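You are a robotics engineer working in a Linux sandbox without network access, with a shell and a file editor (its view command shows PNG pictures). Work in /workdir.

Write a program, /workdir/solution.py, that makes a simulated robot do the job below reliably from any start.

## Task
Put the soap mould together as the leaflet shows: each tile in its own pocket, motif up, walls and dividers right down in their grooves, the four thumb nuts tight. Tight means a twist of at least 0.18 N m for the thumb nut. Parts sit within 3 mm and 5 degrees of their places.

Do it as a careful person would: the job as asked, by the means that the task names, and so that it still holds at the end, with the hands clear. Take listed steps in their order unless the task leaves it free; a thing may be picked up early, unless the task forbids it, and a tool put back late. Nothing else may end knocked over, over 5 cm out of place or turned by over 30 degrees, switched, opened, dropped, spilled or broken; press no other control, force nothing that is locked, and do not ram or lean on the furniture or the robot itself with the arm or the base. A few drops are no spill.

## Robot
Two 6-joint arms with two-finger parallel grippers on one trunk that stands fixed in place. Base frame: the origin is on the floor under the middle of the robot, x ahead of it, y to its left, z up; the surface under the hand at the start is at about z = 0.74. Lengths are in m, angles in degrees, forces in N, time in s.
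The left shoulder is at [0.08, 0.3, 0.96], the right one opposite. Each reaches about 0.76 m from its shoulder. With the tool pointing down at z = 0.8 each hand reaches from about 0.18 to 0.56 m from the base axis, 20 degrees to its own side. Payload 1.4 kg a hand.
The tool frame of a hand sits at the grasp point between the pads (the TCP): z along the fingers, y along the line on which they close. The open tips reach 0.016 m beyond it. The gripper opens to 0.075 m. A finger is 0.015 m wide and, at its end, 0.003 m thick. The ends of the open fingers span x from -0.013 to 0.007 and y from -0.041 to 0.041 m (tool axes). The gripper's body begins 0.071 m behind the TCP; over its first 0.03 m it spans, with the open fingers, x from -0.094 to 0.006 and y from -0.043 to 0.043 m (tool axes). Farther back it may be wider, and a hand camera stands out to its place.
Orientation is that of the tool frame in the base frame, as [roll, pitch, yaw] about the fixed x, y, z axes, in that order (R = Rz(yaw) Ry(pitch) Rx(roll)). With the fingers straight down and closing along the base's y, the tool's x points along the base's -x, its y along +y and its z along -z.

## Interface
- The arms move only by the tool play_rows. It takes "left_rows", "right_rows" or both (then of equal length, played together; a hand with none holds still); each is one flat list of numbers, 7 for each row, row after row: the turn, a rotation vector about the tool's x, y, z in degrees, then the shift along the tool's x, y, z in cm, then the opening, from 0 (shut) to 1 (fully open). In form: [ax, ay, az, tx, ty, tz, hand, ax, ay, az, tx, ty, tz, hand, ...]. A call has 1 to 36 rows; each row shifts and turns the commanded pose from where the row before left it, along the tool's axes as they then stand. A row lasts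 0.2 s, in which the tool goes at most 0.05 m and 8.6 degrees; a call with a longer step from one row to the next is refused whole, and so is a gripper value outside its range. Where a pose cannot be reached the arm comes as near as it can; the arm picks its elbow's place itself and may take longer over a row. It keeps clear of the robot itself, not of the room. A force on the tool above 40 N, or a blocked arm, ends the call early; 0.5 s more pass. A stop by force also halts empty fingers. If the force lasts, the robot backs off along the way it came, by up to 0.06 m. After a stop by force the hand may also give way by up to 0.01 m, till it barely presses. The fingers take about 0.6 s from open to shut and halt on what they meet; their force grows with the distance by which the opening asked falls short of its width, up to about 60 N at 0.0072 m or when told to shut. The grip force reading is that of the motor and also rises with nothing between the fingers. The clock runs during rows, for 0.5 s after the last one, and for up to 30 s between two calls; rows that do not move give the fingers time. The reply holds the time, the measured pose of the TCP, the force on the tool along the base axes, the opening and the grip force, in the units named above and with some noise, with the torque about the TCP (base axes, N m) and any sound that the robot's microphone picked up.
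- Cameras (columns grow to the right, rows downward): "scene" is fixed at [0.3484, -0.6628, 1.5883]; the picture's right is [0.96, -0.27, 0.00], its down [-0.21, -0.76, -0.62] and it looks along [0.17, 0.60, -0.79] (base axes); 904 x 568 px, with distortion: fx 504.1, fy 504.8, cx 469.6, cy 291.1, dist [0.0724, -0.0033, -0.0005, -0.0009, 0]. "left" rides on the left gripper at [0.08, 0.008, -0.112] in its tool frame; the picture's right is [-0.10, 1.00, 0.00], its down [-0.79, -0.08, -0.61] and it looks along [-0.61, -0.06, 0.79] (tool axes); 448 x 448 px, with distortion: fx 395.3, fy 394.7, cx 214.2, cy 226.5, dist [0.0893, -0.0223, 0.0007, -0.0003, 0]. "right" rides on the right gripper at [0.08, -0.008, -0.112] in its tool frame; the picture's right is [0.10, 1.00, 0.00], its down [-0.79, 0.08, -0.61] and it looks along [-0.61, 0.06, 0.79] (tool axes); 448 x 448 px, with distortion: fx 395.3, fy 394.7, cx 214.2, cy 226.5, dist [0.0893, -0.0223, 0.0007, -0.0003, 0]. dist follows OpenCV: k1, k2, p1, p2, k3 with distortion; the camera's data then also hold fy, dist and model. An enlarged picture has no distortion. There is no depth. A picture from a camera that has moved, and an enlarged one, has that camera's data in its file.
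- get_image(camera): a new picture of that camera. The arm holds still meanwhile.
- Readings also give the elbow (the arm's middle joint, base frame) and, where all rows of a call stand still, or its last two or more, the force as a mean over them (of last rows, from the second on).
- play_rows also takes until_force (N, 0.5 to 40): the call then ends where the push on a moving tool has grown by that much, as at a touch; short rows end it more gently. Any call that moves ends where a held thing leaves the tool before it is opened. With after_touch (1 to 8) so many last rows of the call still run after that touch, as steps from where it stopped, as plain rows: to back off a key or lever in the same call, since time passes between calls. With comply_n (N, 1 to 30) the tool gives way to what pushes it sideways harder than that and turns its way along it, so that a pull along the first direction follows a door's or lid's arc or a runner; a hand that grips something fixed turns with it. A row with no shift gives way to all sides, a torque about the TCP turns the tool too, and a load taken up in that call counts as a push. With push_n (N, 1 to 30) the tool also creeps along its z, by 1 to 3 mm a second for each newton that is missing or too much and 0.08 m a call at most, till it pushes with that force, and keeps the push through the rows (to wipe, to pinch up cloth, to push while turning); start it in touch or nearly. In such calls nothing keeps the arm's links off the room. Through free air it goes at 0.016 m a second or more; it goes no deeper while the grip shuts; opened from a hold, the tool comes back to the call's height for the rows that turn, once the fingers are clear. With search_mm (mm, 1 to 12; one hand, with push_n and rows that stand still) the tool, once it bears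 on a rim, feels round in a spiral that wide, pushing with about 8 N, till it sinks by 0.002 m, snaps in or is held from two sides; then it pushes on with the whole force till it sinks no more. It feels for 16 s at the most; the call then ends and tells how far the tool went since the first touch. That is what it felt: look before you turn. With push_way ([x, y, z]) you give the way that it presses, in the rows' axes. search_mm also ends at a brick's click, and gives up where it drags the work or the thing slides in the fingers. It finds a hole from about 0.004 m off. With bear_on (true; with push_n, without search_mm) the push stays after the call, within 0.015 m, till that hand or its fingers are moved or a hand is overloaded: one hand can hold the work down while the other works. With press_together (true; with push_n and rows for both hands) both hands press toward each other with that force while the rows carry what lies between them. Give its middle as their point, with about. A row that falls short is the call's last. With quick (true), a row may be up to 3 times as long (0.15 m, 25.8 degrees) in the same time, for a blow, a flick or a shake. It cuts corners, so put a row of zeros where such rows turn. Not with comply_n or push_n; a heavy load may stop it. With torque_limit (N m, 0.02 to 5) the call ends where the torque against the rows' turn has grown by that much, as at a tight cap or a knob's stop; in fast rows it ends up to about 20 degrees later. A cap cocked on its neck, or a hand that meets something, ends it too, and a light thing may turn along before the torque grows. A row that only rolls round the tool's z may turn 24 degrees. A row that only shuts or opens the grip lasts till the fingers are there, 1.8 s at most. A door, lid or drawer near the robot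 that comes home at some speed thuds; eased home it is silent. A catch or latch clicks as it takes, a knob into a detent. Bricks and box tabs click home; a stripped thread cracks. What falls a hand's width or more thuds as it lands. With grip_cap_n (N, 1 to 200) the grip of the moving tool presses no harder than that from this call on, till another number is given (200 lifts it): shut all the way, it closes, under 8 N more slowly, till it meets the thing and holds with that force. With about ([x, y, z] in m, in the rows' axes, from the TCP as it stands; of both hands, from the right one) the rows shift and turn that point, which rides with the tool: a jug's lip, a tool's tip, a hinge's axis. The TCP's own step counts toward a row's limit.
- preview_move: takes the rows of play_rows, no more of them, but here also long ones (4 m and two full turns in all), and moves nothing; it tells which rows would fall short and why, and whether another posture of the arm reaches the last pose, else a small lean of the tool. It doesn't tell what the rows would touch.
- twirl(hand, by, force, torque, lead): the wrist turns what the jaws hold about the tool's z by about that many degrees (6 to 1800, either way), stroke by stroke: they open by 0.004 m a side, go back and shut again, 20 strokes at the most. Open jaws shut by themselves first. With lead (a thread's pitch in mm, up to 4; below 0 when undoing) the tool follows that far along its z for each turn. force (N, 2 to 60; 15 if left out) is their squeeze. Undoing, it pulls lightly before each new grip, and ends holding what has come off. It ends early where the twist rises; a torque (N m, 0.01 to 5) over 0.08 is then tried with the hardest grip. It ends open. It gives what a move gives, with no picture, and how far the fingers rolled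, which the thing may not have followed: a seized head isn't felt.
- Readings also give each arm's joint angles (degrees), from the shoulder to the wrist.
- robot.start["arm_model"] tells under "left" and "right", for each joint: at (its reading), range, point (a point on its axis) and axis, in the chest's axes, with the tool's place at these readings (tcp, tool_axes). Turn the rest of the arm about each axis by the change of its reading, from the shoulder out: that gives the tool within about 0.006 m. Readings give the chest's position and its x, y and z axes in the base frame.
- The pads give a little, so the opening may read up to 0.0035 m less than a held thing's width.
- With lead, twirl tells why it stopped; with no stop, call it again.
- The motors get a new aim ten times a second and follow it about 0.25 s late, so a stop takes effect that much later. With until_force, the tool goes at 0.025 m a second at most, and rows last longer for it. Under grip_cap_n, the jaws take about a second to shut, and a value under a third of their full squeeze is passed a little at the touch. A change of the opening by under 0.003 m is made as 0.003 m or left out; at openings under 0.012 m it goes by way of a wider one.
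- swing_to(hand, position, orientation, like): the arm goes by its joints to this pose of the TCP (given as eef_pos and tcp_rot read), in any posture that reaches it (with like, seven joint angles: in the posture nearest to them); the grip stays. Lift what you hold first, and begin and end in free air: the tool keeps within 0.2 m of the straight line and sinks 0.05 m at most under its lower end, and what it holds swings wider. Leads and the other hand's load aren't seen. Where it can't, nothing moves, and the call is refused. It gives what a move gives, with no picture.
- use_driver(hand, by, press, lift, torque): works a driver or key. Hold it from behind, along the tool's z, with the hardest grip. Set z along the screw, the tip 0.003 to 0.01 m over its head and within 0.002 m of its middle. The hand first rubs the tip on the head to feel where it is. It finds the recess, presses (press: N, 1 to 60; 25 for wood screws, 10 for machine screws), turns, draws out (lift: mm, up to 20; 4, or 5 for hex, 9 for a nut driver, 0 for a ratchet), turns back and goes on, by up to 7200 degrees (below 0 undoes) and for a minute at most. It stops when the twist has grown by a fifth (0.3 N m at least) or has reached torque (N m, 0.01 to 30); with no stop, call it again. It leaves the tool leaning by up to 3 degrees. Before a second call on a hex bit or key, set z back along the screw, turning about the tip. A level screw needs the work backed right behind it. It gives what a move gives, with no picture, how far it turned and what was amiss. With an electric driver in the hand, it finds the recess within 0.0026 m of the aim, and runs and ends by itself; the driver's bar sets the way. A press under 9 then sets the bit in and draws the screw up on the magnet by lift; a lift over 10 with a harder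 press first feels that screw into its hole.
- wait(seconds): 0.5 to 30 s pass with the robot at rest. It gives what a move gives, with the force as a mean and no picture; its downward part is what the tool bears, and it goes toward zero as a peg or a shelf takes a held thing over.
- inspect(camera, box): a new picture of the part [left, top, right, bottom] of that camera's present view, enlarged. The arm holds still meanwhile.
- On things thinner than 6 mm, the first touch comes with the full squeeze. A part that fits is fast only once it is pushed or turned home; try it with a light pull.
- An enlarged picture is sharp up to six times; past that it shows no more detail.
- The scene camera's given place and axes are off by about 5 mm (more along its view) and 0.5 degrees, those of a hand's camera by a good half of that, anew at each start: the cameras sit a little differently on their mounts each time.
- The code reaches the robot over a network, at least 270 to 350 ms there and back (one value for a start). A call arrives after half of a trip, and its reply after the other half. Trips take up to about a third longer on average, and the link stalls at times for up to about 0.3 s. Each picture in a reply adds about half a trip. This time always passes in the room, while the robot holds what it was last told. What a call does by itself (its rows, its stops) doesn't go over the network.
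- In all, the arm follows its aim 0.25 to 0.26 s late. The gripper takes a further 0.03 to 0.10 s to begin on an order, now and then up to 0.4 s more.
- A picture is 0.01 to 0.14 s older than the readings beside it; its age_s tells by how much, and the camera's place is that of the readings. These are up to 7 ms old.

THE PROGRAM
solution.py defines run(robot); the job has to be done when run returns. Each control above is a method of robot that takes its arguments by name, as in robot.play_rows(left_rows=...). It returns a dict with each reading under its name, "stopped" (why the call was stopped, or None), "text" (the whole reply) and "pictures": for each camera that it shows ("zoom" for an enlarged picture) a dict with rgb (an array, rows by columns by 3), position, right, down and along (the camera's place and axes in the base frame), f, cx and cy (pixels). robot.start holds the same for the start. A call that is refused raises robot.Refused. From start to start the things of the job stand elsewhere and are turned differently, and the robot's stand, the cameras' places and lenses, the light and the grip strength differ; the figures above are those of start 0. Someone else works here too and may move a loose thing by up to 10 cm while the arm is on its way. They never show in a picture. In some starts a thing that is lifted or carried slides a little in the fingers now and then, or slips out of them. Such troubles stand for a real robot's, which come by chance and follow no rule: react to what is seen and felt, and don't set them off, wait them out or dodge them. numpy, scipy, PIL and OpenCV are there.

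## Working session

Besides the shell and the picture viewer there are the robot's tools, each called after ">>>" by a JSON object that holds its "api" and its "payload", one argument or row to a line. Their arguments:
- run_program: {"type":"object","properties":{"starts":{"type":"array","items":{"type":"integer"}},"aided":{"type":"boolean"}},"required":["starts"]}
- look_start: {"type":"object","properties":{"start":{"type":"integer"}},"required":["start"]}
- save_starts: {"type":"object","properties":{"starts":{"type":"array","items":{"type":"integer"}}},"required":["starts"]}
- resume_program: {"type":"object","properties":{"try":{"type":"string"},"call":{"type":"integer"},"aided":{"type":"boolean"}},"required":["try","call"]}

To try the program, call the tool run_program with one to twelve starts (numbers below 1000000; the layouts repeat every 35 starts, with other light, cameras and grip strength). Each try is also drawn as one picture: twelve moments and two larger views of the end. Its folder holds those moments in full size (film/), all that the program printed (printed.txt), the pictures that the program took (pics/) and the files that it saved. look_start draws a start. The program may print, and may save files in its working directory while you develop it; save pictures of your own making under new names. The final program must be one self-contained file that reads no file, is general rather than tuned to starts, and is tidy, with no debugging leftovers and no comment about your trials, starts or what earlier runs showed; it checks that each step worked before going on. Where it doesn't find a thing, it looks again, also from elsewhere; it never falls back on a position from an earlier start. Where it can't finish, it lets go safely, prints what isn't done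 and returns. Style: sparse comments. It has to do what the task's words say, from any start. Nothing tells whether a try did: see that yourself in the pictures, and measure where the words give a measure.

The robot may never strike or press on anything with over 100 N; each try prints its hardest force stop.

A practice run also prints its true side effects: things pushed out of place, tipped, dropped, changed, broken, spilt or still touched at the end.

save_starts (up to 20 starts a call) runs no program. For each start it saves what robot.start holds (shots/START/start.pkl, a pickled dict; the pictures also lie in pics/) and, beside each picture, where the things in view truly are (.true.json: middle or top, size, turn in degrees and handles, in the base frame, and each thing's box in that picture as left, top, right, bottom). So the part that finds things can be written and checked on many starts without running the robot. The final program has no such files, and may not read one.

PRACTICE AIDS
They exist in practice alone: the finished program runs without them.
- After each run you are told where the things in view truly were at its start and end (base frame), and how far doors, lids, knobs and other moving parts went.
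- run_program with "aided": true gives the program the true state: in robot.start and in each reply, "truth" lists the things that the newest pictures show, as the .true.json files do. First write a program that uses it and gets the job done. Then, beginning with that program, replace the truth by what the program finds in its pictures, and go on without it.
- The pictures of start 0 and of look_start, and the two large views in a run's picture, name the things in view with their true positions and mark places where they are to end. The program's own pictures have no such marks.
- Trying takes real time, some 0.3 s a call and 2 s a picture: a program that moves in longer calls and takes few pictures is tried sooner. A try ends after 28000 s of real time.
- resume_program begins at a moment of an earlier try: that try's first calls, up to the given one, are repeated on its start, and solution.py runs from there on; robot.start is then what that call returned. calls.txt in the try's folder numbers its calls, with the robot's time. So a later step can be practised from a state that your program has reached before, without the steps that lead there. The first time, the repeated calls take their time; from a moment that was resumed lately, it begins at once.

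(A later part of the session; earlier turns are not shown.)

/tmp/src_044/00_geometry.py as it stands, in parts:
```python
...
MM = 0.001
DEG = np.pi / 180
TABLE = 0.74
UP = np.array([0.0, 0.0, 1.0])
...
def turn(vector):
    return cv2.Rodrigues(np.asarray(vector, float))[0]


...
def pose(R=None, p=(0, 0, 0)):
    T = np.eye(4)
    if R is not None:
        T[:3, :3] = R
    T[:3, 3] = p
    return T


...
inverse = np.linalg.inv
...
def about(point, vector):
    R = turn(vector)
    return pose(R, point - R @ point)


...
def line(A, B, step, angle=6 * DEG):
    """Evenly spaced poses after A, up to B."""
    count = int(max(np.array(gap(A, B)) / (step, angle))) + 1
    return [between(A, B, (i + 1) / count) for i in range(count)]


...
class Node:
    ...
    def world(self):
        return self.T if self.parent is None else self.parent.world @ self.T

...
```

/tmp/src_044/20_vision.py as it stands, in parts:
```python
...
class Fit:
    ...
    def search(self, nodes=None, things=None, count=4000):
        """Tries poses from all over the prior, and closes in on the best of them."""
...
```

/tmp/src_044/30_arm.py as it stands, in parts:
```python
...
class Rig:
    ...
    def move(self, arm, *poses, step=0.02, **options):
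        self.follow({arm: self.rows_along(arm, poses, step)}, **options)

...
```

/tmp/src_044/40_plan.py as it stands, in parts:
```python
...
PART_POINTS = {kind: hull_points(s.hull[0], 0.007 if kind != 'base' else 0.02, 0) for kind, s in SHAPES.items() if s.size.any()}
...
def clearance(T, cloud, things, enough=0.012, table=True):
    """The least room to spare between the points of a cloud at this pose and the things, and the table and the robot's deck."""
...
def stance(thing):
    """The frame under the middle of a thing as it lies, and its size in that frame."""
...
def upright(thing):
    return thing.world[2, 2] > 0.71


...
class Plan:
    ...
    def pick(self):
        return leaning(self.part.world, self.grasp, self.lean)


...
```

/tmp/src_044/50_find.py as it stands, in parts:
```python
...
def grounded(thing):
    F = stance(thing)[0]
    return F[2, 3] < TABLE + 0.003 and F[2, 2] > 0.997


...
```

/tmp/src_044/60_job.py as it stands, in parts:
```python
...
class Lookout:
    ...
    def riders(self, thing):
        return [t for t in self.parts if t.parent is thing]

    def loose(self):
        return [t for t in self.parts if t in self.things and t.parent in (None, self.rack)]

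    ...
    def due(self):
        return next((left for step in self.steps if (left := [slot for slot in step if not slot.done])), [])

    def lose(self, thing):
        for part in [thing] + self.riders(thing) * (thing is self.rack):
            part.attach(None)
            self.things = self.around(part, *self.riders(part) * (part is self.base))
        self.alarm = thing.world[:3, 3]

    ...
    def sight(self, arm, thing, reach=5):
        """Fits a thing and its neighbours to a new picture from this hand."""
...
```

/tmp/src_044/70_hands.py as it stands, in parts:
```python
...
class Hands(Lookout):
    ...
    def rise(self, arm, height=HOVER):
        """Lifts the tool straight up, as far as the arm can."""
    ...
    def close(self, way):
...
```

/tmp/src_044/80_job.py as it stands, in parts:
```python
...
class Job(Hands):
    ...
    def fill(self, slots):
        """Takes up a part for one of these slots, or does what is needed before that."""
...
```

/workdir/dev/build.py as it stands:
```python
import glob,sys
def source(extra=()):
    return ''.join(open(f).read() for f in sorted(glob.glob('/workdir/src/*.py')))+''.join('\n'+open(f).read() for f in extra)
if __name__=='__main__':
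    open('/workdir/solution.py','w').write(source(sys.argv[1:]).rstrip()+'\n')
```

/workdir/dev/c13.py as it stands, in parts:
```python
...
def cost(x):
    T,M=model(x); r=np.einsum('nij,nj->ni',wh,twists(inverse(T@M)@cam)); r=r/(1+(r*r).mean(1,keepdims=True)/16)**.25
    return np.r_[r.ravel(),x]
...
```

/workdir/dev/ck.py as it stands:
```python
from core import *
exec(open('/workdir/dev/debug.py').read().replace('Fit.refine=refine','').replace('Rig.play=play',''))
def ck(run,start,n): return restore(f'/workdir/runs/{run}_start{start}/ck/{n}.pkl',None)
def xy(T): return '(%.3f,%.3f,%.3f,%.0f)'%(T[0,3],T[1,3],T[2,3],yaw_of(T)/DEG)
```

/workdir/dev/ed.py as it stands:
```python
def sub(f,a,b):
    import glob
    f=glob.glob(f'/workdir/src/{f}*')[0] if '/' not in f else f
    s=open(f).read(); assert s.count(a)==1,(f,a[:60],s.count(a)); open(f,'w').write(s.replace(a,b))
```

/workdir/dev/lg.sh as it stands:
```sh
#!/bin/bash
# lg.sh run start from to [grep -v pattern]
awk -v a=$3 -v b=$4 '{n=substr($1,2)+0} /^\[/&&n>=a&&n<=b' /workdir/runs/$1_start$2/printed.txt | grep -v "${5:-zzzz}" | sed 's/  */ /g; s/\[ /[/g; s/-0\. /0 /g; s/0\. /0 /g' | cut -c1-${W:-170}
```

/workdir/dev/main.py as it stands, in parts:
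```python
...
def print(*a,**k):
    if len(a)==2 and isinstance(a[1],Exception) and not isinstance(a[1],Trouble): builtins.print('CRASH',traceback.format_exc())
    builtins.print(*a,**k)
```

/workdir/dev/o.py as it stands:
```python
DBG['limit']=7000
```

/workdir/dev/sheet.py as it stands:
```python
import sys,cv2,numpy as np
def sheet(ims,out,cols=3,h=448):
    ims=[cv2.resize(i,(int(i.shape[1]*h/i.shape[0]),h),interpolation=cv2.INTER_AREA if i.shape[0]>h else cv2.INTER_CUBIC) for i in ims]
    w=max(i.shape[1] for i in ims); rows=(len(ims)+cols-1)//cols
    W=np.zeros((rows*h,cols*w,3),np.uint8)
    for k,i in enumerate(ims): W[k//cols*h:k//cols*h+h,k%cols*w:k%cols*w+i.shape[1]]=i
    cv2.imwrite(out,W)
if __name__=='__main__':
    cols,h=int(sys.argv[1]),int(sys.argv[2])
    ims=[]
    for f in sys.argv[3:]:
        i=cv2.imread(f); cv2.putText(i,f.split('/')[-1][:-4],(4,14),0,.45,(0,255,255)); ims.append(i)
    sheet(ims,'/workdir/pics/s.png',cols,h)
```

View /workdir/pics/s.png

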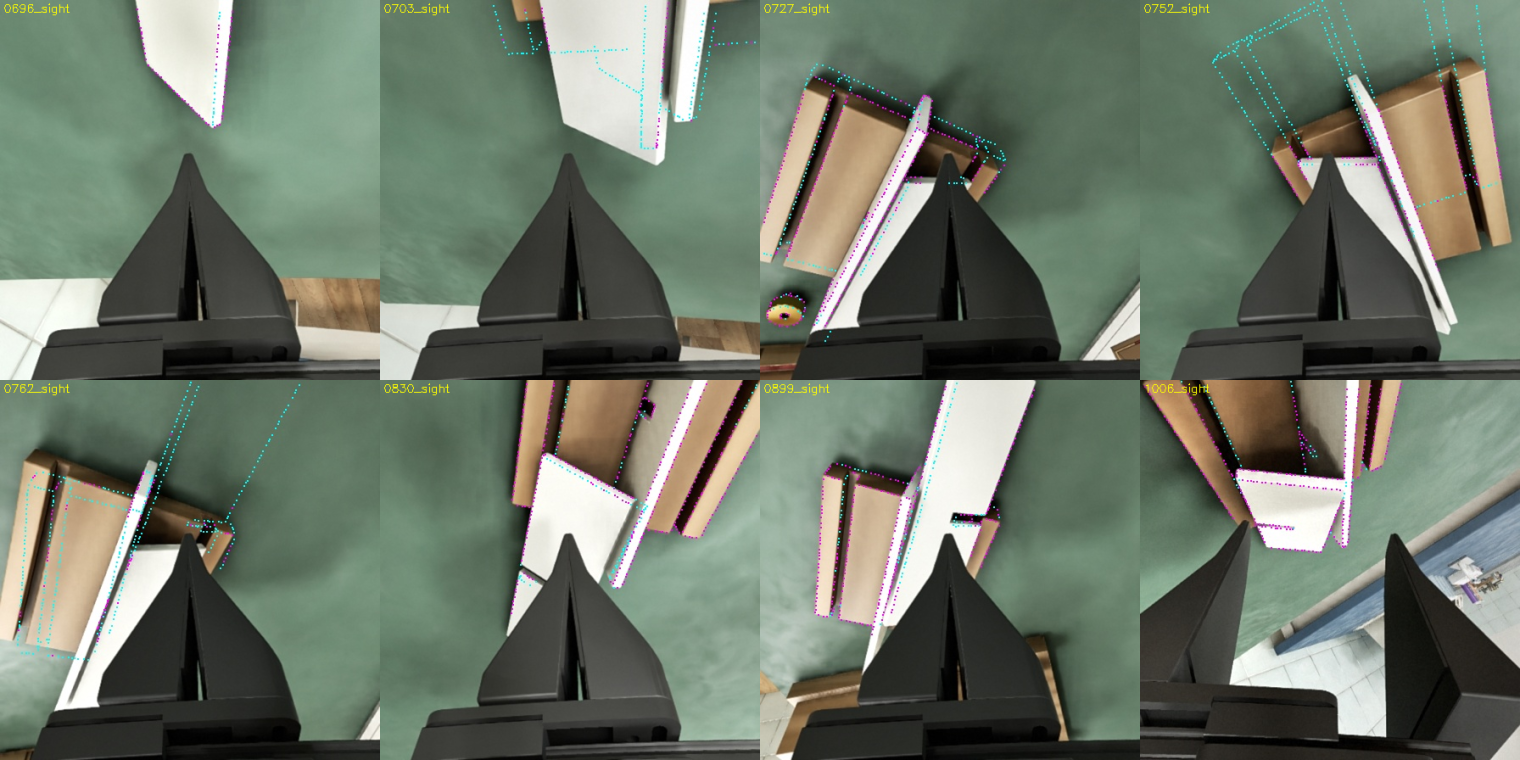

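```bash
cd /workdir && cat > /tmp/e3.py <<'EOF'
from ed import sub
sub('40','''    up = 1 if abs(W[2, 1]) > abs(W[2, 2]) else 2
''','''    up = 1 if abs(W[2, 1]) > abs(W[2, 2]) * (2.1 if 'divider' in thing.kind else 1) else 2
''')
sub('40','''    return thing.world[2, 2] > 0.71
''','''    return thing.world[2, 2] > (0.43 if 'divider' in thing.kind else 0.71)


def propped(thing):
    """Whether a plate stands on its edge and leans on something."""
    return thing.parent is None and not grounded(thing) and stance(thing)[1][2] > 0.03
''')
sub('60',"'divider' in part.kind and upright(part) and rack in self.things","'divider' in part.kind and part.world[2, 2] > 0.98 and rack in self.things")
sub('40','''    return W @ about(UP * 0.04, (lean, 0, 0)) @ grasps
''','''    """Grasps turned about a part's length, round a point near the fingertips."""
    turned = pose(turn((lean, 0, 0))) @ grasps
    turned[..., 3] += (grasps - turned) @ (0, 0, 0.007, 1)
    return W @ turned
''')
sub('40','''        tips, most = np.interp(height / MM, *(((15, 20), (1.2, 5)) if part.kind == 'nut' else ((5, 18, 50), (1, 6, 33)))), 0
''','''        tips, most = np.interp(height / MM, *(((15, 20), (1.2, 5)) if part.kind == 'nut' else ((5, 18, 50), (1, 6, 33)))), 0
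    leans, easy_lean, widening = np.arange(-most, most + 1, 4) * DEG if not offered else np.zeros(1), 7 * DEG, 0.02
    righting = not offered and at is None and propped(part)
    if righting:
        tips, leans, easy_lean, widening = 26, np.linspace(0, np.arctan2(-F[2, 1], F[2, 2]), 6), 25 * DEG, 0.028
''')
sub('40','''    leans = np.arange(-most, most + 1, 4) * DEG if not offered else np.zeros(1)
''','')
sub('40',"(leans[:, None] / (7 * DEG)) ** 2","(leans[:, None] / easy_lean) ** 2")
sub('40',"spare + 0.02 * abs(leans[l])","spare + widening * abs(leans[l])")
sub('40','''                options.append((min(clearance(poses[l, g], cloud, others, table=False), spare / 2 - 0.0005), opening))
''','''                stages = [poses[l, g]] + [about(F[:3, 3], F[:3, 0] * leans[l]) @ lying.world @ grasps[g]] * bool(righting)
                options.append((min(*(clearance(T, cloud, others, table=False) for T in stages), spare / 2 - 0.0005), opening))
''')
sub('70','''        self.close(way)
        self.rise(arm, max(''','''        if propped(part):
            part.T = about(F[:3, 3], F[:3, 0] * way.lean) @ part.T
            rig.move(arm, part.T @ way.grasp, step=0.006)
        self.close(way)
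        self.rise(arm, max(''')
sub('70','''        self.rise(arm)
        self.sight(arm, thing, 12)
''','''        self.rise(arm)
        if grounded(thing):
            self.sight(arm, thing, 12)
        else:
            self.lose(thing)
            self.search()
''')
sub('40',"RNG.uniform((0.32, -0.12, TABLE + 0.17), (0.52, 0.12, TABLE + 0.3), (2500, 3))","RNG.uniform((0.38, -0.14, TABLE + 0.11), (0.55, 0.14, TABLE + 0.27), (3000, 3))")
sub('40','''        for i in np.argsort(-both)[:20]:
            if both[i] > 8 * DEG and all(
''','''        for i in np.argsort(meetings[:, 2, 3] - np.minimum(both, 16 * DEG))[:30]:
            if both[i] > 8 * DEG and clearance(meetings[i], PART_POINTS[part.kind], [t for t in things if t is not part], 0.02) > 0.015 and all(
''')
EOF
PYTHONPATH=dev python /tmp/e3.py && cat > dev/q18.py <<'EOF'
from ck import *
class Done(Exception): pass
def P(w): return f'{w.arm.name} {w.part.name} cost {w.cost:.1f} lean {w.lean/DEG:.0f} at {w.grasp[0,3]*1e3:.0f} open {w.opening*1e3:.0f} z {w.pick()[:3,2].round(2)}'
for run,st,n in [('042',110,694),('042',110,722),('042',110,764),('042',110,799),('044',110,718),('044',110,743),('044',110,769),('044',110,796),('044',110,820),('044',110,916)]:
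    job=ck(run,st,n)
    def slide(arm,thing,touch,move,hook): print('  slide',arm.name,((move@thing.world)[:3,3]-thing.world[:3,3]).round(3),bool(hook)); raise Done
    job.slide=slide; job.pick=lambda w: print('  pick',P(w))
    job.put_down=lambda arm,goal: print('  put',xy(goal))
    job.hand_over=lambda *a: print('  handover',P(a[0]),'|',a[1].cost.round(1),a[2][:3,3])
    t=[t for t in job.loose() if t.parent is None and 'div' in t.kind][0]; t.fallen=False
    print(run,n,xy(t.world),'z',t.world[:3,2].round(2),[(inverse(o.world)@t.world)[:3,3].round(3) for o in job.riders(job.rack)])
    t0=time.time()
    try: job.fill(job.due())
    except Done: pass
    except Trouble as e: print('  !!',e)
EOF
cd dev && python q18.py
```

```text
042 694 (0.585,0.284,0.761,62) z [-0.61  0.5   0.62] [array([-0.05,  0.04,  0.01])]
  pick left cross divider cost 2.3 lean 0 at 29 open 23 z [ 0.71 -0.26 -0.66]
042 722 (0.614,0.152,0.763,37) z [-0.55  0.72  0.43] [array([-0.06,  0.04,  0.01])]
  slide left [0.03 0.01 0.  ] False
042 764 (0.613,0.152,0.759,37) z [-0.51  0.69  0.52] [array([-0.05,  0.04,  0.01])]
  pick left cross divider cost 5.9 lean 0 at 40 open 23 z [ 0.76 -0.44 -0.49]
042 799 (0.621,0.155,0.771,-143) z [-0.49  0.68  0.55] [array([-0.06,  0.04,  0.02])]
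  pick left cross divider cost 4.7 lean -34 at -29 open 33 z [ 0.42 -0.15 -0.9 ]
044 718 (0.569,0.246,0.760,73) z [-0.81  0.25  0.53] [array([-0.02,  0.04,  0.01])]
  pick left cross divider cost 4.9 lean 47 at 15 open 46 z [ 0.26  0.19 -0.95]
044 743 (0.545,0.176,0.760,71) z [-0.81  0.28  0.52] [array([0.04, 0.04, 0.01])]
  pick left cross divider cost 5.6 lean 47 at 15 open 46 z [ 0.27  0.19 -0.94]
044 769 (0.531,0.207,0.761,-115) z [-0.77  0.35  0.53] [array([-0.03, -0.04,  0.01])]
  pick left cross divider cost 6.9 lean -47 at 24 open 46 z [ 0.34  0.31 -0.89]
044 796 (0.549,0.242,0.760,66) z [-0.78  0.34  0.52] [array([ 0.01, -0.04,  0.01])]
  pick left cross divider cost 5.7 lean 47 at 15 open 46 z [ 0.29  0.16 -0.94]
044 820 (0.529,0.216,0.759,57) z [-0.67  0.54  0.5 ] [array([ 0.06, -0.04,  0.01])]
  pick left cross divider cost 6.4 lean 47 at -37 open 46 z [ 0.26  0.04 -0.97]
044 916 (0.519,0.204,0.758,-123) z [-0.67  0.56  0.5 ] [array([ 0.06, -0.04,  0.01])]
  pick left cross divider cost 4.4 lean -12 at -29 open 29 z [ 0.66 -0.29 -0.69]
```

```bash
cd /workdir && cat > /tmp/e4.py <<'EOF'
from ed import sub
sub('40','''                stages = [poses[l, g]] + [about(F[:3, 3], F[:3, 0] * leans[l]) @ lying.world @ grasps[g]] * bool(righting)
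''','''                end = about(F[:3, 3], F[:3, 0] * leans[l]) @ lying.world @ grasps[g]
                stages = [poses[l, g]] + (line(poses[l, g], end, 0.007) if righting else [])
''')
EOF
PYTHONPATH=dev python /tmp/e4.py; cd dev; time python q18.py
```

```text
042 694 (0.585,0.284,0.761,62) z [-0.61  0.5   0.62] [array([-0.05,  0.04,  0.01])]
  pick left cross divider cost 2.3 lean 0 at 29 open 23 z [ 0.71 -0.26 -0.66]
042 722 (0.614,0.152,0.763,37) z [-0.55  0.72  0.43] [array([-0.06,  0.04,  0.01])]
  slide left [0.03 0.01 0.  ] False
042 764 (0.613,0.152,0.759,37) z [-0.51  0.69  0.52] [array([-0.05,  0.04,  0.01])]
  pick left cross divider cost 5.9 lean 0 at 40 open 23 z [ 0.76 -0.44 -0.49]
042 799 (0.621,0.155,0.771,-143) z [-0.49  0.68  0.55] [array([-0.06,  0.04,  0.02])]
  pick left cross divider cost 5.1 lean 0 at -38 open 23 z [ 0.83 -0.29 -0.49]
044 718 (0.569,0.246,0.760,73) z [-0.81  0.25  0.53] [array([-0.02,  0.04,  0.01])]
  handover left cross divider cost 9.5 lean 0 at 68 open 16 z [ 0.61 -0.63 -0.48] | 2.3 [0.4  0.13 0.84]
044 743 (0.545,0.176,0.760,71) z [-0.81  0.28  0.52] [array([0.04, 0.04, 0.01])]
  pick left cross divider cost 11.0 lean 0 at -55 open 23 z [ 0.6  -0.65 -0.47]
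044 769 (0.531,0.207,0.761,-115) z [-0.77  0.35  0.53] [array([-0.03, -0.04,  0.01])]
  handover left cross divider cost 9.8 lean 0 at 67 open 23 z [ 0.87 -0.02 -0.49] | 4.1 [0.45 0.12 0.84]
044 796 (0.549,0.242,0.760,66) z [-0.78  0.34  0.52] [array([ 0.01, -0.04,  0.01])]
  handover left cross divider cost 14.8 lean 0 at 80 open 11 z [ 0.54 -0.7  -0.47] | 3.1 [0.43 0.05 0.83]
044 820 (0.529,0.216,0.759,57) z [-0.67  0.54  0.5 ] [array([ 0.06, -0.04,  0.01])]
  pick left cross divider cost 5.4 lean 0 at 39 open 23 z [ 0.84 -0.14 -0.53]
044 916 (0.519,0.204,0.758,-123) z [-0.67  0.56  0.5 ] [array([ 0.06, -0.04,  0.01])]
  pick left cross divider cost 3.9 lean -12 at -29 open 29 z [ 0.66 -0.29 -0.69]
real	2m48.517s
user	2m47.929s
sys	0m0.324s
```

```bash
cd /workdir && python dev/build.py dev/debug.py dev/main.py dev/o.py
```

```text
(no output)
```

>>> {"api": "resume_program", "payload": {
  "try": "042_start110",
  "call": 694
}}

```text
start 110: the program ran to its end; ended at 2918 s after 792 calls; force stops 0; side effects: none; picture: runs/045_start110/film.png
truly, at the start (base frame, m): mould base middle [0.534, -0.057, 0.786], turned 168.0 degrees; pink motif tile middle [0.451, -0.383, 0.747], turned -79.0 degrees; yellow motif tile middle [0.426, -0.547, 0.747], turned 174.0 degrees; teal motif tile middle [0.489, -0.269, 0.747], turned -62.0 degrees; purple motif tile middle [0.343, -0.316, 0.747], turned -80.0 degrees; orange motif tile middle [0.383, -0.466, 0.747], turned -91.0 degrees; blue motif tile middle [0.343, -0.393, 0.747], turned -97.0 degrees; long wall middle [0.325, 0.201, 0.765], turned -92.0 degrees; end wall middle [0.431, 0.184, 0.765], turned 100.0 degrees; cross divider middle [0.606, 0.235, 0.771], turned -107.0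 degrees; long wall middle [0.375, 0.219, 0.765], turned 89.0 degrees; end wall middle [0.506, 0.27, 0.765], turned -91.0 degrees; cross divider middle [0.644, 0.223, 0.771], turned -107.0 degrees; clamp bar middle [0.719, -0.273, 0.745], turned -162.0 degrees; long divider middle [0.568, 0.246, 0.771], turned -107.0 degrees; thumb nut middle [0.327, 0.036, 0.747], turned -115.0 degrees
truly, at the end (base frame, m): mould base middle [0.441, -0.03, 0.786], turned -176.0 degrees; pink motif tile middle [0.5, -0.065, 0.762], turned 4.0 degrees; yellow motif tile middle [0.444, -0.069, 0.762], turned 4.0 degrees; teal motif tile middle [0.387, -0.072, 0.762], turned 4.0 degrees; purple motif tile middle [0.495, 0.013, 0.762], turned 4.0 degrees; orange motif tile middle [0.439, 0.009, 0.762], turned 4.0 degrees; blue motif tile middle [0.381, 0.005, 0.762], turned 4.0 degrees; long wall middle [0.447, -0.114, 0.785], turned 4.0 degrees; cross divider middle [0.47, -0.028, 0.785], turned -86.0 degrees; clamp bar middle [0.338, -0.036, 0.815], turned 94.0 degrees; long wall middle [0.435, 0.053, 0.785], turned -176.0 degrees; end wall middle [0.53, -0.024, 0.785], turned 94.0 degrees; cross divider middle [0.413, -0.032, 0.785], turned 94.0 degrees; clamp bar middle [0.545, -0.023, 0.815], turned -86.0 degrees; long divider middle [0.441, -0.03, 0.785], turned -176.0 degrees; thumb nut middle [0.539, 0.061, 0.827], turned 143.0 degrees
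04] w 23.9 54.4
[1478 2957s]   twist True 0.45 [0.06, 0.06, 0.03] w 23.9 54.3
[1479 2964s]   twist True 0.45 [0.03, -0.17, 0.07] w 23.9 54.2
[1480 2971s]   twist True 0.45 [0.04, -0.26, 0.03] w 23.9 54.0
[1481 2980s]   twist True 0.45 [0.19, 0.07, 0.05] w 23.6 54.0
[1482 2990s]   twist True 0.45 [-0.04, -0.17, 0.47] w 23.6 54.3
The mould is put together.
[1486 2996s] END 19 done; MB 208 cpu 117
                                                                                                                                                                                                                                                                                                                                                                                                                                                                                                                                                                                                                                                                                                                                                                                                                                                                                                                                                                                                                                                                                                                                                                                                                                                                                                                                                                                                                                                                                                                                                                                                                                                                                                                                                                                                                                                                                                                                                                                                                                                                                  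                                                                                                  .
```

```bash
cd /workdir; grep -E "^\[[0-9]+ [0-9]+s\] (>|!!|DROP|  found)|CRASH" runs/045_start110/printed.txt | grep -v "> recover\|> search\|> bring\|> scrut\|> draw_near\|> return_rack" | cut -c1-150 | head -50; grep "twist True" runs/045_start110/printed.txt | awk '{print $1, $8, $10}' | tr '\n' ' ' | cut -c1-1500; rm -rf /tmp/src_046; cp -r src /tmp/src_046
```

```text
[694 882s] > pick left cross divider(0.585,0.284,0.761,62) cost 2.3 lean 0 tilt 15 at 29 open 23
[703 892s] !! in pick the hand does not get down to the cross divider
[711 903s] > lose cross divider(0.585,0.285,0.759,60)
[711 904s]   found LOST []
[711 905s] > pick left cross divider(0.582,0.293,0.760,73) cost 3.0 lean 12 tilt 15 at 29 open 29
[720 913s] !! in pick the hand does not get down to the cross divider
[729 922s]   found LOST []
[729 923s] > pick left cross divider(0.569,0.290,0.757,76) cost 4.7 lean 0 tilt 20 at 40 open 23
[732 930s] > lose cross divider(0.560,0.252,0.767,76)
[732 930s] !! in pick the cross divider is not where it was
[745 946s]   found cross divider(0.564,0.292,0.760,76) LOST []
[745 947s] > pick left cross divider(0.564,0.292,0.760,76) cost 3.4 lean 12 tilt 15 at 29 open 29
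[754 958s] !! in pick the hand does not get down to the cross divider
[762 965s] > lose cross divider(0.566,0.291,0.759,76)
[762 967s]   found LOST []
[762 967s] > hand_over left cross divider(0.572,0.297,0.763,-101) cost 1.9 lean 0 tilt 90 at 20 open 68 right cross divider(0.572,0.297,0.763,-101) co
[762 967s] > pick left cross divider(0.572,0.297,0.763,-101) cost 1.9 lean 0 tilt 90 at 20 open 68
[772 981s] !! in pick the fingers missed the cross divider
[779 993s]   found LOST []
[779 993s] > hand_over left cross divider(0.578,0.299,0.762,-101) cost 2.7 lean 0 tilt 90 at 21 open 68 right cross divider(0.578,0.299,0.762,-101) co
[779 993s] > pick left cross divider(0.578,0.299,0.762,-101) cost 2.7 lean 0 tilt 90 at 21 open 68
[788 1005s] !! in pick the fingers missed the cross divider
[795 1015s]   found LOST []
[795 1015s] > hand_over left cross divider(0.581,0.298,0.764,-101) cost 3.0 lean 0 tilt 90 at -26 open 68 right cross divider(0.581,0.298,0.764,-101) 
[795 1015s] > pick left cross divider(0.581,0.298,0.764,-101) cost 3.0 lean 0 tilt 90 at -26 open 68
[821 1059s] > place right slot cross divider (0.029,0.000,0.020,-90)
[841 1095s] > pick left cross divider(0.521,0.242,0.746,-101) cost 1.4 lean 0 tilt 20 at 23 open 23
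[846 1100s] > lose cross divider(0.515,0.241,0.746,-100)
[846 1100s] !! in pick the cross divider is not where it was
[853 1108s]   found cross divider(0.515,0.242,0.746,-100) LOST []
[853 1108s] > pick left cross divider(0.515,0.242,0.746,-100) cost 1.3 lean 0 tilt 20 at 23 open 23
[855 1112s] > lose cross divider(0.515,0.242,0.746,-100)
[855 1112s] !! in pick the cross divider is not where it was
[862 1121s]   found cross divider(0.515,0.242,0.746,-100) LOST []
[862 1121s] > pick left cross divider(0.515,0.242,0.746,-100) cost 1.4 lean 0 tilt 20 at 23 open 23
[864 1125s] > lose cross divider(0.515,0.242,0.746,-100)
[864 1125s] !! in pick the cross divider is not where it was
[871 1134s]   found cross divider(0.515,0.241,0.746,-100) LOST []
[871 1134s] > pick left cross divider(0.515,0.241,0.746,-100) cost 1.7 lean 0 tilt 20 at 23 open 23
[873 1139s] > lose cross divider(0.515,0.241,0.746,-100)
[873 1139s] !! in pick the cross divider is not where it was
[880 1148s]   found cross divider(0.516,0.240,0.746,-100) LOST []
[880 1148s] > pick left cross divider(0.516,0.240,0.746,-100) cost 1.5 lean 0 tilt 20 at 23 open 23
[882 1153s] > lose cross divider(0.516,0.240,0.746,-100)
[882 1153s] !! in pick the cross divider is not where it was
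[889 1162s]   found cross divider(0.515,0.242,0.746,-100) LOST []
[889 1162s] > pick left cross divider(0.515,0.242,0.746,-100) cost 2.3 lean 0 tilt 20 at 23 open 23
[893 1168s] > lose cross divider(0.515,0.243,0.746,-100)
[893 1168s] !! in pick the cross divider is not where it was
[900 1177s]   found cross divider(0.515,0.241,0.746,-100) LOST []
[1074 0.09] 24.7 [1077 0.07] 24.7 [1080 0.03] 24.7 [1084 0.07] 24.7 [1088 0.06] 24.7 [1091 0.05] 24.7 [1094 0.06] 23.9 [1097 0.06] 23.9 [1100 0.08] 23.9 [1103 0.07] 23.9 [1108 0.07] 24.7 [1112 0.06] 25.1 [1115 0.07] 24.7 [1118 0.06] 24.3 [1121 0.05] 24.3 [1125 0.1] 23.9 [1126 0.06] 23.9 [1127 0.06] 23.9 [1128 0.1] 23.6 [1133 0.08] 23.6 [1134 0.07] 23.6 [1135 0.03] 23.6 [1136 0.03] 23.6 [1141 0.06] 23.6 [1142 0.07] 23.6 [1143 0.07] 23.6 [1144 0.02] 23.6 [1149 0.05] 23.6 [1150 0.03] 23.6 [1151 0.03] 23.6 [1152 0.05] 23.6 [1157 0.27] 23.6 [1158 -0.05] 23.6 [1190 0.09] 23.9 [1194 0.05] 25.1 [1197 0.02] 23.9 [1200 0.04] 24.7 [1203 0.04] 25.1 [1206 0.11] 23.9 [1209 0.06] 24.7 [1212 0.06] 24.3 [1215 0.06] 23.9 [1219 0.06] 24.3 [1220 0.05] 24.3 [1221 0.07] 24.3 [1222 0.05] 24.3 [1223 0.04] 24.3 [1224 0.05] 24.3 [1229 0.03] 23.9 [1230 0.02] 23.6 [1231 0.08] 23.6 [1232 0.03] 23.6 [1233 0.16] 23.6 [1234 0.05] 23.6 [1266 0.07] 24.3 [1269 0.04] 25.1 [1272 0.11] 23.9 [1276 0.02] 24.7 [1279 0.05] 25.1 [1283 0.07] 24.3 [1287 0.06] 24.7 [1291 0.04] 24.3 [1294 0.06] 25.1 [1297 0.06] 23.9 [1300 0.04] 25.1 [1303 0.06] 23.9 [1306 0.07] 25.1 [1309 0.09] 24.3 [1312 0.08] 25.1 [1315 0.06] 24.3 [1319 0.09] 24.3 [1320 0.09] 24.3 [1321 0.04] 24.3 [1322 0.07] 24.3 [1327 0.06] 24.3 [1328 0.0] 24.3 [1329 0.05] 24.3 [1330 0.05] 24.3 [1335 0.04] 23.6 [1336 0.04] 23.6 [1337 0.08] 23.6 [1338 0.09] 23.6 [1343 0.06] 24.3 [1344 0.0] 24.3 [1345 0.09] 24.3 [1346 0.05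] 24.3 [1351 0.03] 23.9 [1352 0.07] 23.9 [1353 0
```

```bash
cd /workdir && W=190 bash dev/lg.sh 045 110 841 925 "> recover\|> search\|> lose\|found\|draw_near\|scrutinise" | head -32; cd runs/045_start110/fits && python ../../../dev/sheet.py 4 380 0844_sight.jpg 0846_sight.jpg 0855_sight.jpg 0891_sight.jpg
```

```text
[841 1095s] fit watch 0.79/1345 base 0.68/88 [-0.1 0 0 0 0 -0.1] [0.4 0.3 1. -0.2 0.1 0 ] [-0.3 0 0.2 0 0 0 ]
[841 1095s] misfit [-0.4 -0.9 0.2 -0.1 -0.1 0.3] xy 1.2 z 0.1..0.3
[841 1095s] > pick left cross divider(0.521,0.242,0.746,-101) cost 1.4 lean 0 tilt 20 at 23 open 23
[844 1099s] fit sight 0.78/268 rack 0.81/201 [2.7 -5.5 0 0 0 0.8]|nut 0.00/0 [0 0 0 0 0 0.] [-0.8 -0.5 -1.5 0.2 0 0 ]
[846 1100s] fit sight 0.71/335 rack 0.80/261 [-0.4 0.1 0 0 0 -0.3]|nut 0.00/0 [0 0 0 0 0 0.] [0.4 0.1 0.6 -0.3 0.1 0.1]
[846 1100s] !! in pick the cross divider is not where it was
[853 1108s] > pick left cross divider(0.515,0.242,0.746,-100) cost 1.3 lean 0 tilt 20 at 23 open 23
[855 1112s] fit sight 0.78/279 rack 0.86/206 [-0.8 -0.4 0 0 0 0.2]|nut 0.00/0 [0 0 0 0 0 -0.] [-0.6 0 -1.8 0 0.1 0 ]
[855 1112s] !! in pick the cross divider is not where it was
[862 1121s] > pick left cross divider(0.515,0.242,0.746,-100) cost 1.4 lean 0 tilt 20 at 23 open 23
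[864 1125s] fit sight 0.77/276 rack 0.86/208 [-0.9 -0.4 0 0 0 0.4]|nut 0.00/0 [0 0 0 0 0 -0.] [-0.6 0 -1.9 0.1 0.2 0 ]
[864 1125s] !! in pick the cross divider is not where it was
[871 1134s] > pick left cross divider(0.515,0.241,0.746,-100) cost 1.7 lean 0 tilt 20 at 23 open 23
[873 1139s] fit sight 0.74/308 rack 0.82/239 [-1.4 -0.4 0 0 0 0.2]|nut 0.00/0 [0 0 0 0 0 0.] [-0.6 0 -2.1 0.1 0.1 0 ]
[873 1139s] !! in pick the cross divider is not where it was
[880 1148s] > pick left cross divider(0.516,0.240,0.746,-100) cost 1.5 lean 0 tilt 20 at 23 open 23
[882 1153s] fit sight 0.77/274 rack 0.86/208 [-1.4 -1. 0 0 0 0.3]|nut 0.00/0 [0 0 0 0 0 -0.] [-0.7 -0.1 -2.1 0.1 0.1 0 ]
[882 1153s] !! in pick the cross divider is not where it was
[889 1162s] > pick left cross divider(0.515,0.242,0.746,-100) cost 2.3 lean 0 tilt 20 at 23 open 23
[891 1166s] fit sight 0.77/295 rack 0.85/223 [-1. 0.1 0 0 0 0.4]|nut 0.00/0 [0 0 0 0 0 -0.] [-0.5 0 -1.5 0 0 0 ]
[893 1168s] fit sight 0.76/305 rack 0.83/234 [-0.1 -0.3 0 0 0 0 ]|nut 0.00/0 [0 0 0 0 0 0.] [-0.2 -0.2 -0.6 0.1 0.1 0 ]
[893 1168s] !! in pick the cross divider is not where it was
[900 1177s] > pick left cross divider(0.515,0.241,0.746,-100) cost 2.5 lean 0 tilt 25 at 24 open 23
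[902 1181s] fit sight 0.74/288 rack 0.82/220 [-2.1 -0.4 0 0 0 0.4]|nut 0.00/0 [0 0 0 0 0 -0.] [-0.6 0 -1.8 0.1 0.1 -0.1]
[902 1181s] !! in pick the cross divider is not where it was
[909 1190s] > pick left cross divider(0.515,0.242,0.746,-100) cost 1.8 lean 0 tilt 20 at -23 open 23
[911 1192s] fit sight 0.75/370 rack 0.71/254 [0.3 2.5 0 0 0 0.3]|nut 0.54/6 [3. -1.1 0 0 0 0 ] [0.1 -1. -0.3 0.6 -0.1 -0.1]
[913 1193s] fit sight 0.74/353 rack 0.71/276 [0.3 0 0 0 0 0 ]|nut 0.53/3 [-0.1 0 0 0 0 0 ] [0.2 0 0 0.2 0 -0.1]
[919 1199s] > place left slot cross divider (-0.029,0.000,0.020,90)
[923 1213s] fit watch 0.82/1303 cross divider 0.83/171 [-1. 0.2 -0.5 0.1 -0.2 0 ]|base 0.84/61 [0 -0.4 0 0 0 -0.2] [-1.7 0.2 -0.3 0.2 0.2 0.1] [1.8 -0.3 0.7 -0.6 0.1 0 ]
```

View /workdir/pics/s.png

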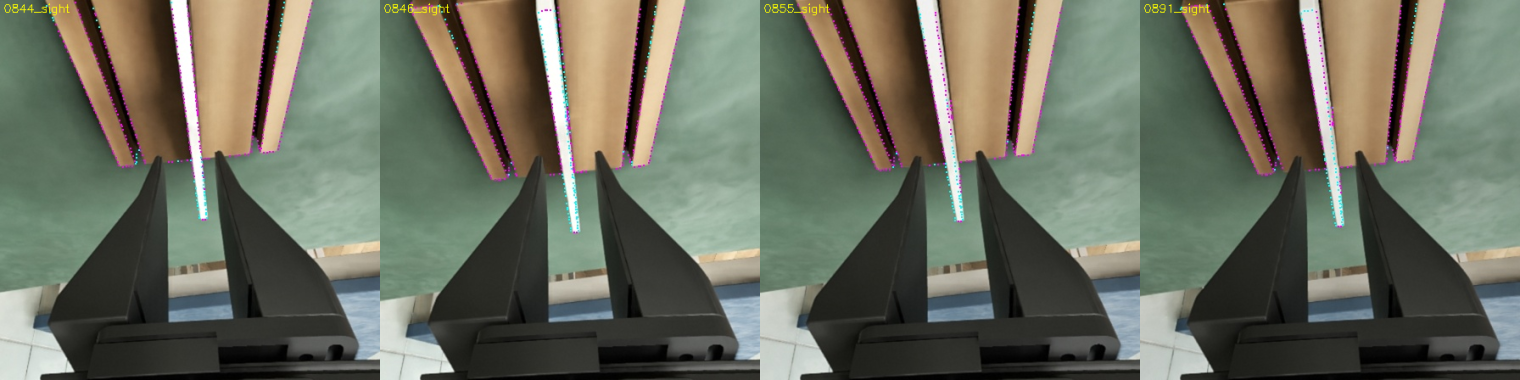

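```bash
cd /workdir && cat src/20_vision.py
```

```text
# ---------------------------------------------------------------- fitting shapes to pictures

# Sections of a finger: height, back and front along the tool's x, and thickness, in mm.
FINGER = np.array([(15.5, -5, 6.5, 2.4), (8, -12, 6.5, 3.8), (0, -20, 6.5, 5.3), (-13, -33, 6.5, 8), (-22, -44, 6.5, 12),
                   (-37, -66, 6.5, 19), (-47, -96, 6.5, 26), (-60, -96, 6.5, 28)]) * MM
DIRECTIONS = 12


def corners(box):
    return np.array(list(itertools.product(*box)))


class View:
    """A picture, the frame of the camera that took it, and what hides the scene in it."""

    def __init__(self, picture, camera, screens=(), doubt=spread(1.3, 0.22)):
        self.rgb, self.camera, self.screens = picture['rgb'], camera, [DECK, *screens]
        self.f = np.array([picture['f'], picture.get('fy', picture['f'])])
        self.centre = np.array([picture['cx'], picture['cy']])
        self.dist = picture.get('dist')
        self.size = np.array(self.rgb.shape[1::-1])
        self.free = np.ones(self.rgb.shape[:2], np.uint8)
        tone = cv2.GaussianBlur(100 * np.log(self.rgb + np.float32(60)), (0, 0), 0.8)
        self.slopes = [cv2.Sobel(tone, cv2.CV_32F, *d, scale=16).astype(np.int16) for d in ((1, 0), (0, 1))]
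        self.doubt = doubt

    def frozen(self):
        self.camera = Node(self.camera.world)
        return self

    def pixels(self, X):
        x = X[..., :2] / np.maximum(X[..., 2:], 1e-3)
        if self.dist is not None:
            k1, k2, p1, p2 = self.dist[:4]
            r = np.minimum((x * x).sum(-1, keepdims=True), 2.0)
            x = x * (1 + k1 * r + k2 * r * r + 2 * x @ np.array([[p2], [p1]])) + r * (p2, p1)
        return x * self.f + self.centre

    def project(self, points):
        return self.pixels(apply(inverse(self.camera.world), points))

    def rays(self, uv):
        X = np.concatenate([(uv - self.centre) / self.f, 0 * uv[..., :1] + 1], -1)
        for _ in range(4):
            X[..., :2] += (uv - self.pixels(X)) / self.f
        return X @ self.camera.world[:3, :3].T

    def on_plane(self, uv, height):
        rays, eye = self.rays(uv), self.camera.world[:3, 3]
        return eye[:2] + rays[..., :2] * (height - eye[2]) / np.minimum(rays[..., 2:], -1e-3)

    def nearest(self, uv):
        """The rows and columns of the pixels nearest to these points."""
        return tuple(np.moveaxis(np.clip(np.round(uv), 0, self.size - 1).astype(int), -1, 0)[::-1])

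    def inside(self, uv, border=3):
        return ((uv > border) & (uv < self.size - 1 - border)).all(-1) & (self.free[self.nearest(uv)] > 0)

    def lines(self):
        """The ends of the picture's straight edges."""
        finder = cv2.createLineSegmentDetector(cv2.LSD_REFINE_STD)
        found = [finder.detect(cv2.sqrt(self.rgb[..., c] * np.float32(255)).astype(np.uint8))[0] for c in (0, 1)]
        ends = np.vstack([np.zeros((0, 1, 4))] + [f for f in found if f is not None]).reshape(-1, 2, 2)
        return ends[self.inside(ends.mean(1)) & (np.linalg.norm(ends[:, 0] - ends[:, 1], axis=1) > 12)]

    def trace(self, chains, blur):
        """How much of an edge the picture shows along each chain of points, and the share of the chain that is in view."""
        uv = self.project(chains)
        seen, way, (v, u) = self.inside(uv[:, :-1]), np.diff(uv, axis=1), self.nearest(uv[:, :-1])
        layer = np.round(np.arctan2(way[..., 0], -way[..., 1]) / np.pi * DIRECTIONS).astype(int) % DIRECTIONS
        return (self.edge_maps(blur)[layer, v + 1, u + 1] * seen).mean(1) / 50, seen.mean(1)

    def mask_gripper(self, opening, margin=1.2 * MM):
        hulls = [corners([(-0.096, -0.001), (-0.06, 0.06), (-0.085, -0.059)])]
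        for side in (1, -1):
            rings = [[(x, side * (opening / 2 + y), z) for x in (back, front) for y in (0, thick)]
                     for z, back, front, thick in FINGER]
            hulls += [np.array(a + b) for a, b in zip(rings, rings[1:])]
        for hull in hulls:
            uv = self.pixels(apply(inverse(self.camera.T), hull))
            cv2.fillConvexPoly(self.free, cv2.convexHull(np.clip(uv, -9999, 9999).astype(np.int32)), 0)
        size = 2 * int(margin / 0.14 * self.f[0]) + 3
        self.free = cv2.erode(self.free, np.ones((size, size), np.uint8))
        return self

    @functools.lru_cache(maxsize=14)
    def edge_maps(self, blur):
        """How much of an edge there is near each pixel (in hundredths), for each direction, less the local average."""
        gx, gy = (g / np.float32(128) for g in self.slopes)
        xx, yy, xy = (np.einsum('ijk,ijk->ij', a, b) for a, b in ((gx, gx), (gy, gy), (gx, gy)))
        strength = np.sqrt(xx + yy)
        bins = (np.arctan2(2 * xy, xx - yy) * (DIRECTIONS / 2 / np.pi)) % DIRECTIONS
        ridge = np.maximum(strength - cv2.blur(strength, (7, 7)), 0)
        ridge *= self.free / (ridge + 1.5) * (100 * math.hypot(blur, 0.8))
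        maps = np.zeros((DIRECTIONS, *(self.size[::-1] + 2)), np.int16)
        for k in range(DIRECTIONS):
            layer = ridge * np.clip(abs(abs(bins - k) - DIRECTIONS / 2) - (DIRECTIONS / 2 - 1.4), 0, 1)
            maps[k, 1:-1, 1:-1] = cv2.GaussianBlur(layer, (0, 0), blur) - cv2.blur(layer, (25, 25))
        return np.clip(maps, -127, 127).astype(np.int8)


class Edges:
    """The points on some things' edges that a view should show."""

    def __init__(self, view, things, others, spacing):
        self.view = view
        eye, to_camera = view.camera.world[:3, 3], inverse(view.camera.world)
        solids = [(inverse(t.world), t.shape) for t in {*things, *others, *view.screens}]
        rows, owner = [np.zeros((0, 7))], []
        for k, thing in enumerate(things):
            W = thing.world
            local_eye = apply(inverse(W), eye)
            S = thing.shape.samples(local_eye)
            X = apply(to_camera @ W, S[:, :3])
            sight = unit(local_eye - S[:, :3])
            scale = view.f[0] / np.maximum(X[:, 2], 1e-3)
            across = np.cross(S[:, 3:6], sight)
            along = np.linalg.norm(across, axis=1) * scale
            facing = np.c_[(S[:, 6:9] * sight).sum(1), (S[:, 9:12] * sight).sum(1)]
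            keep = (X[:, 2] > 0.03) & (S[:, 16] < S[:, 17] * along / spacing) & (S[:, 15] * along > 1.2)
            keep &= (facing.max(1) > -0.1) & view.inside(view.pixels(X))
            S, facing, scale = S[keep], facing[keep], scale[keep]
            faint = ((facing > 0) & (facing * S[:, 12:14] * scale[:, None] < 3) & (S[:, 12:14] < 0.09)).any(1)
            faint |= (facing.min(1) > 0) & ('divider' in thing.kind)
            probe = apply(W, S[:, :3] + 0.25 * MM * (S[:, 6:9] + S[:, 9:12]))
            seen = probe[:, 2] > TABLE - 0.02
            for to_local, solid in solids:
                local, origin = apply(to_local, probe), apply(to_local, eye)
                near = np.flatnonzero(seen & blocked(origin, local, solid.hull))
                seen[near[blocked(origin, local[near], solid.boxes)]] = False
            weight = S[:, 14] * np.where(faint, 0.25, 1)
            rows.append(np.c_[S[:, :6], weight][seen])
            owner += [k] * int(seen.sum())
        rows = np.vstack(rows)
        self.things, self.owner = things, np.array(owner, int)
        self.local, self.tangent, self.weight = rows[:, :3], rows[:, 3:6], rows[:, 6]

    def locate(self, priors):
        """Their pixels, their normals in the picture, and how the pixels move with the free frames."""
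        view, C = self.view, self.view.camera.world
        W = np.array([t.world for t in self.things])[self.owner]
        X = np.einsum('nij,nj->ni', W[:, :3, :3], self.local) + W[:, :3, 3]
        Xc = apply(inverse(C), X)
        self.uv = view.pixels(Xc)
        lens = np.zeros((len(X), 2, 3))
        lens[:, 0, 0] = lens[:, 1, 1] = 1
        lens[:, :, 2] = -Xc[:, :2] / Xc[:, 2:]
        lens = (lens * (view.f[0] / Xc[:, 2, None, None])) @ C[:3, :3].T
        t = unit(np.einsum('nij,njk,nk->ni', lens, W[:, :3, :3], self.tangent))
        self.normal = np.c_[-t[:, 1], t[:, 0]]
        blocks = []
        for node, root in priors.items():
            sign = np.array([node in t.chain() for t in self.things])[self.owner] - 1.0 * (node in view.camera.chain())
            N = node.world
            motion = np.concatenate([lens, np.cross((X - N[:3, 3])[:, None], lens)], 2)
            blocks.append(sign[:, None, None] * (motion @ (np.kron(np.eye(2), N[:3, :3]) @ root)))
        self.jacobian = np.concatenate(blocks, 2) if blocks else np.zeros((len(X), 2, 0))
        return self

    def score(self, steps, blur):
        maps = self.view.edge_maps(blur)
        pick = slice(None, None, 1 + len(self.uv) * len(steps) // 1000000)
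        layer = np.round(np.arctan2(self.normal[pick, 1], self.normal[pick, 0]) / np.pi * DIRECTIONS).astype(int)
        J, steps = self.jacobian[pick].astype(np.float32), steps.astype(np.float32)
        u, v = (np.clip(self.uv[pick, i, None].astype(np.float32) + 1.5 + J[:, i] @ steps.T, 0, self.view.size[i] + 1)
                .astype(np.int32) for i in (0, 1))
        return (self.weight[pick] * pick.step / 100).astype(np.float32) @ maps[layer[:, None] % DIRECTIONS, v, u]

    def measure(self, reach):
        """The offset of the picture's edge from each point along its normal, and how clear that edge is."""
        s = np.arange(-reach - 1, reach + 1.1, 0.5)
        grid = (self.uv[:, None] + self.normal[:, None] * s[:, None]).astype(np.float32)
        gx, gy = (cv2.remap(g, grid[..., 0], grid[..., 1], cv2.INTER_CUBIC) / 128 for g in self.view.slopes)
        nx, ny = self.normal.T[:, :, None, None]
        across, along = (np.linalg.norm(g, axis=2) for g in (gx * nx + gy * ny, gy * nx - gx * ny))
        a, b, c = across[:, :-2], across[:, 1:-1], across[:, 2:]
        clear = np.clip(b - 1.5 * along[:, 1:-1] - 0.5 * across.min(1, keepdims=True), 0, None)
        clear = clear / (clear + 2.5) * ((b >= a) & (b > c))
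        i = np.arange(len(b)), (clear * np.exp(-0.5 * (s[1:-1] / reach) ** 2 * 2)).argmax(1)
        self.offset = s[1:-1][i[1]] + 0.25 * np.clip((a[i] - c[i]) / np.minimum(a[i] - 2 * b[i] + c[i], -1e-6), -2, 2)
        self.clear = clear[i] * self.view.inside(self.uv + self.normal * self.offset[:, None], 2)
        return self


class Fit:
    """Moves the frames in priors (frame: spread, or a root of its covariance) so that the things match the views."""

    def __init__(self, views, things, priors, others=(), spacing=5.0):
        self.views, self.things, self.others, self.spacing = views, list(things), list(others), spacing
        self.priors = {n: np.diag(p)[:, p > 0] if p.ndim == 1 else p for n, p in priors.items()}
        ends = np.cumsum([0] + [p.shape[1] for p in self.priors.values()])
        self.slices = {n: slice(a, b) for n, a, b in zip(self.priors, ends, ends[1:])}
        self.start = {n: n.T.copy() for n in self.priors}
        self.x = np.zeros(ends[-1])
        self.covariance = np.eye(len(self.x))
        self.edges = []

    def put(self, x):
        self.x = x
        for node, root in self.priors.items():
            node.T = self.start[node] @ from_twist(root @ x[self.slices[node]])

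    def undo(self):
        self.put(0 * self.x)

    def collect(self, things=None, views=None):
        edges = [Edges(view, things or self.things, self.things + self.others, self.spacing) for view in views or self.views]
        self.edges = [e for e in edges if len(e.owner)]

    def search(self, nodes=None, things=None, count=4000):
        """Tries poses from all over the prior, and closes in on the best of them."""
        nodes = nodes or list(self.priors)
        self.collect(things, [view for view in self.views if {*nodes} & {*view.camera.chain()}] if len(nodes) == 1 else None)
        if not self.edges:
            return self
        free = np.zeros(len(self.x), bool)
        for node in nodes:
            free[self.slices[node]] = True
        J = np.vstack([e.locate(self.priors).jacobian.reshape(-1, len(free)) for e in self.edges])[:, free]
        power, axes = np.linalg.eigh(2 * J.T @ J / len(J))
        reach = np.sqrt(np.maximum(power, 1e-9))
        tries = RNG.normal(size=(count, free.sum())) * 1.2 @ axes.T - self.x[free]
        tries[0] = 0
        for blur, keep in ((4.0, 60), (4.0, 40), (2.0, 25), (2.0, 15), (1.0, 8), (1.0, 1))[2 * (reach.max() < 5):]:
            steps = np.zeros((len(tries), len(free)))
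            steps[:, free] = tries
            value = sum(e.score(steps, blur) for e in self.edges) - 0.5 * ((self.x + steps) ** 2).sum(1)
            best, open_ = [], np.ones(len(tries), bool)
            while open_.any() and len(best) < keep:
                best.append(tries[np.where(open_, value, -np.inf).argmax()])
                open_ &= np.linalg.norm((tries - best[-1]) @ axes * reach, axis=1) > 0.5 * blur
            jitter = RNG.normal(size=(len(best), 1500 // len(best), free.sum())) * np.minimum(0.45 * blur / reach, 0.6)
            jitter[:, 0] = 0
            tries = (np.array(best)[:, None] + jitter @ axes.T).reshape(-1, free.sum())
        x = self.x.copy()
        x[free] += best[0]
        self.put(x)
        return self

    def refine(self, reaches=(3.0, 2.0, 1.5)):
        self.collect()
        for reach in reaches if self.edges else ():
            J = np.vstack([np.einsum('ni,nik->nk', e.locate(self.priors).normal, e.jacobian) for e in self.edges])
            offset = np.concatenate([e.measure(reach).offset for e in self.edges])
            trust = np.concatenate([e.weight * e.clear for e in self.edges]) / 0.6 ** 2
            step = np.zeros(len(self.x))
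            for _ in range(4):
                w = trust / (1 + ((offset - J @ step) / (0.35 * reach)) ** 2) ** 2
                H = J.T @ (J * w[:, None]) + np.eye(len(step))
                step = np.linalg.solve(H, J.T @ (w * offset) - self.x)
            self.covariance = np.linalg.inv(H)
            self.put(self.x + step)
        for e in self.edges:
            e.locate({}).measure(1.5)
        return self

    def support(self, *things):
        """The share of the expected edge points (of these things) that the pictures bear out, and their number."""
        found = total = 0.0
        for e in self.edges:
            w = e.weight * np.array([not things or t in things for t in e.things])[e.owner]
            found += w @ (np.minimum(e.clear / 0.4, 1) * np.exp(-0.5 * (e.offset / 0.8) ** 2))
            total += w.sum()
        return found / max(total, 1e-9), total

    def error(self, node):
        root, s = self.priors[node], self.slices[node]
        return root @ self.covariance[s, s] @ root.T
```

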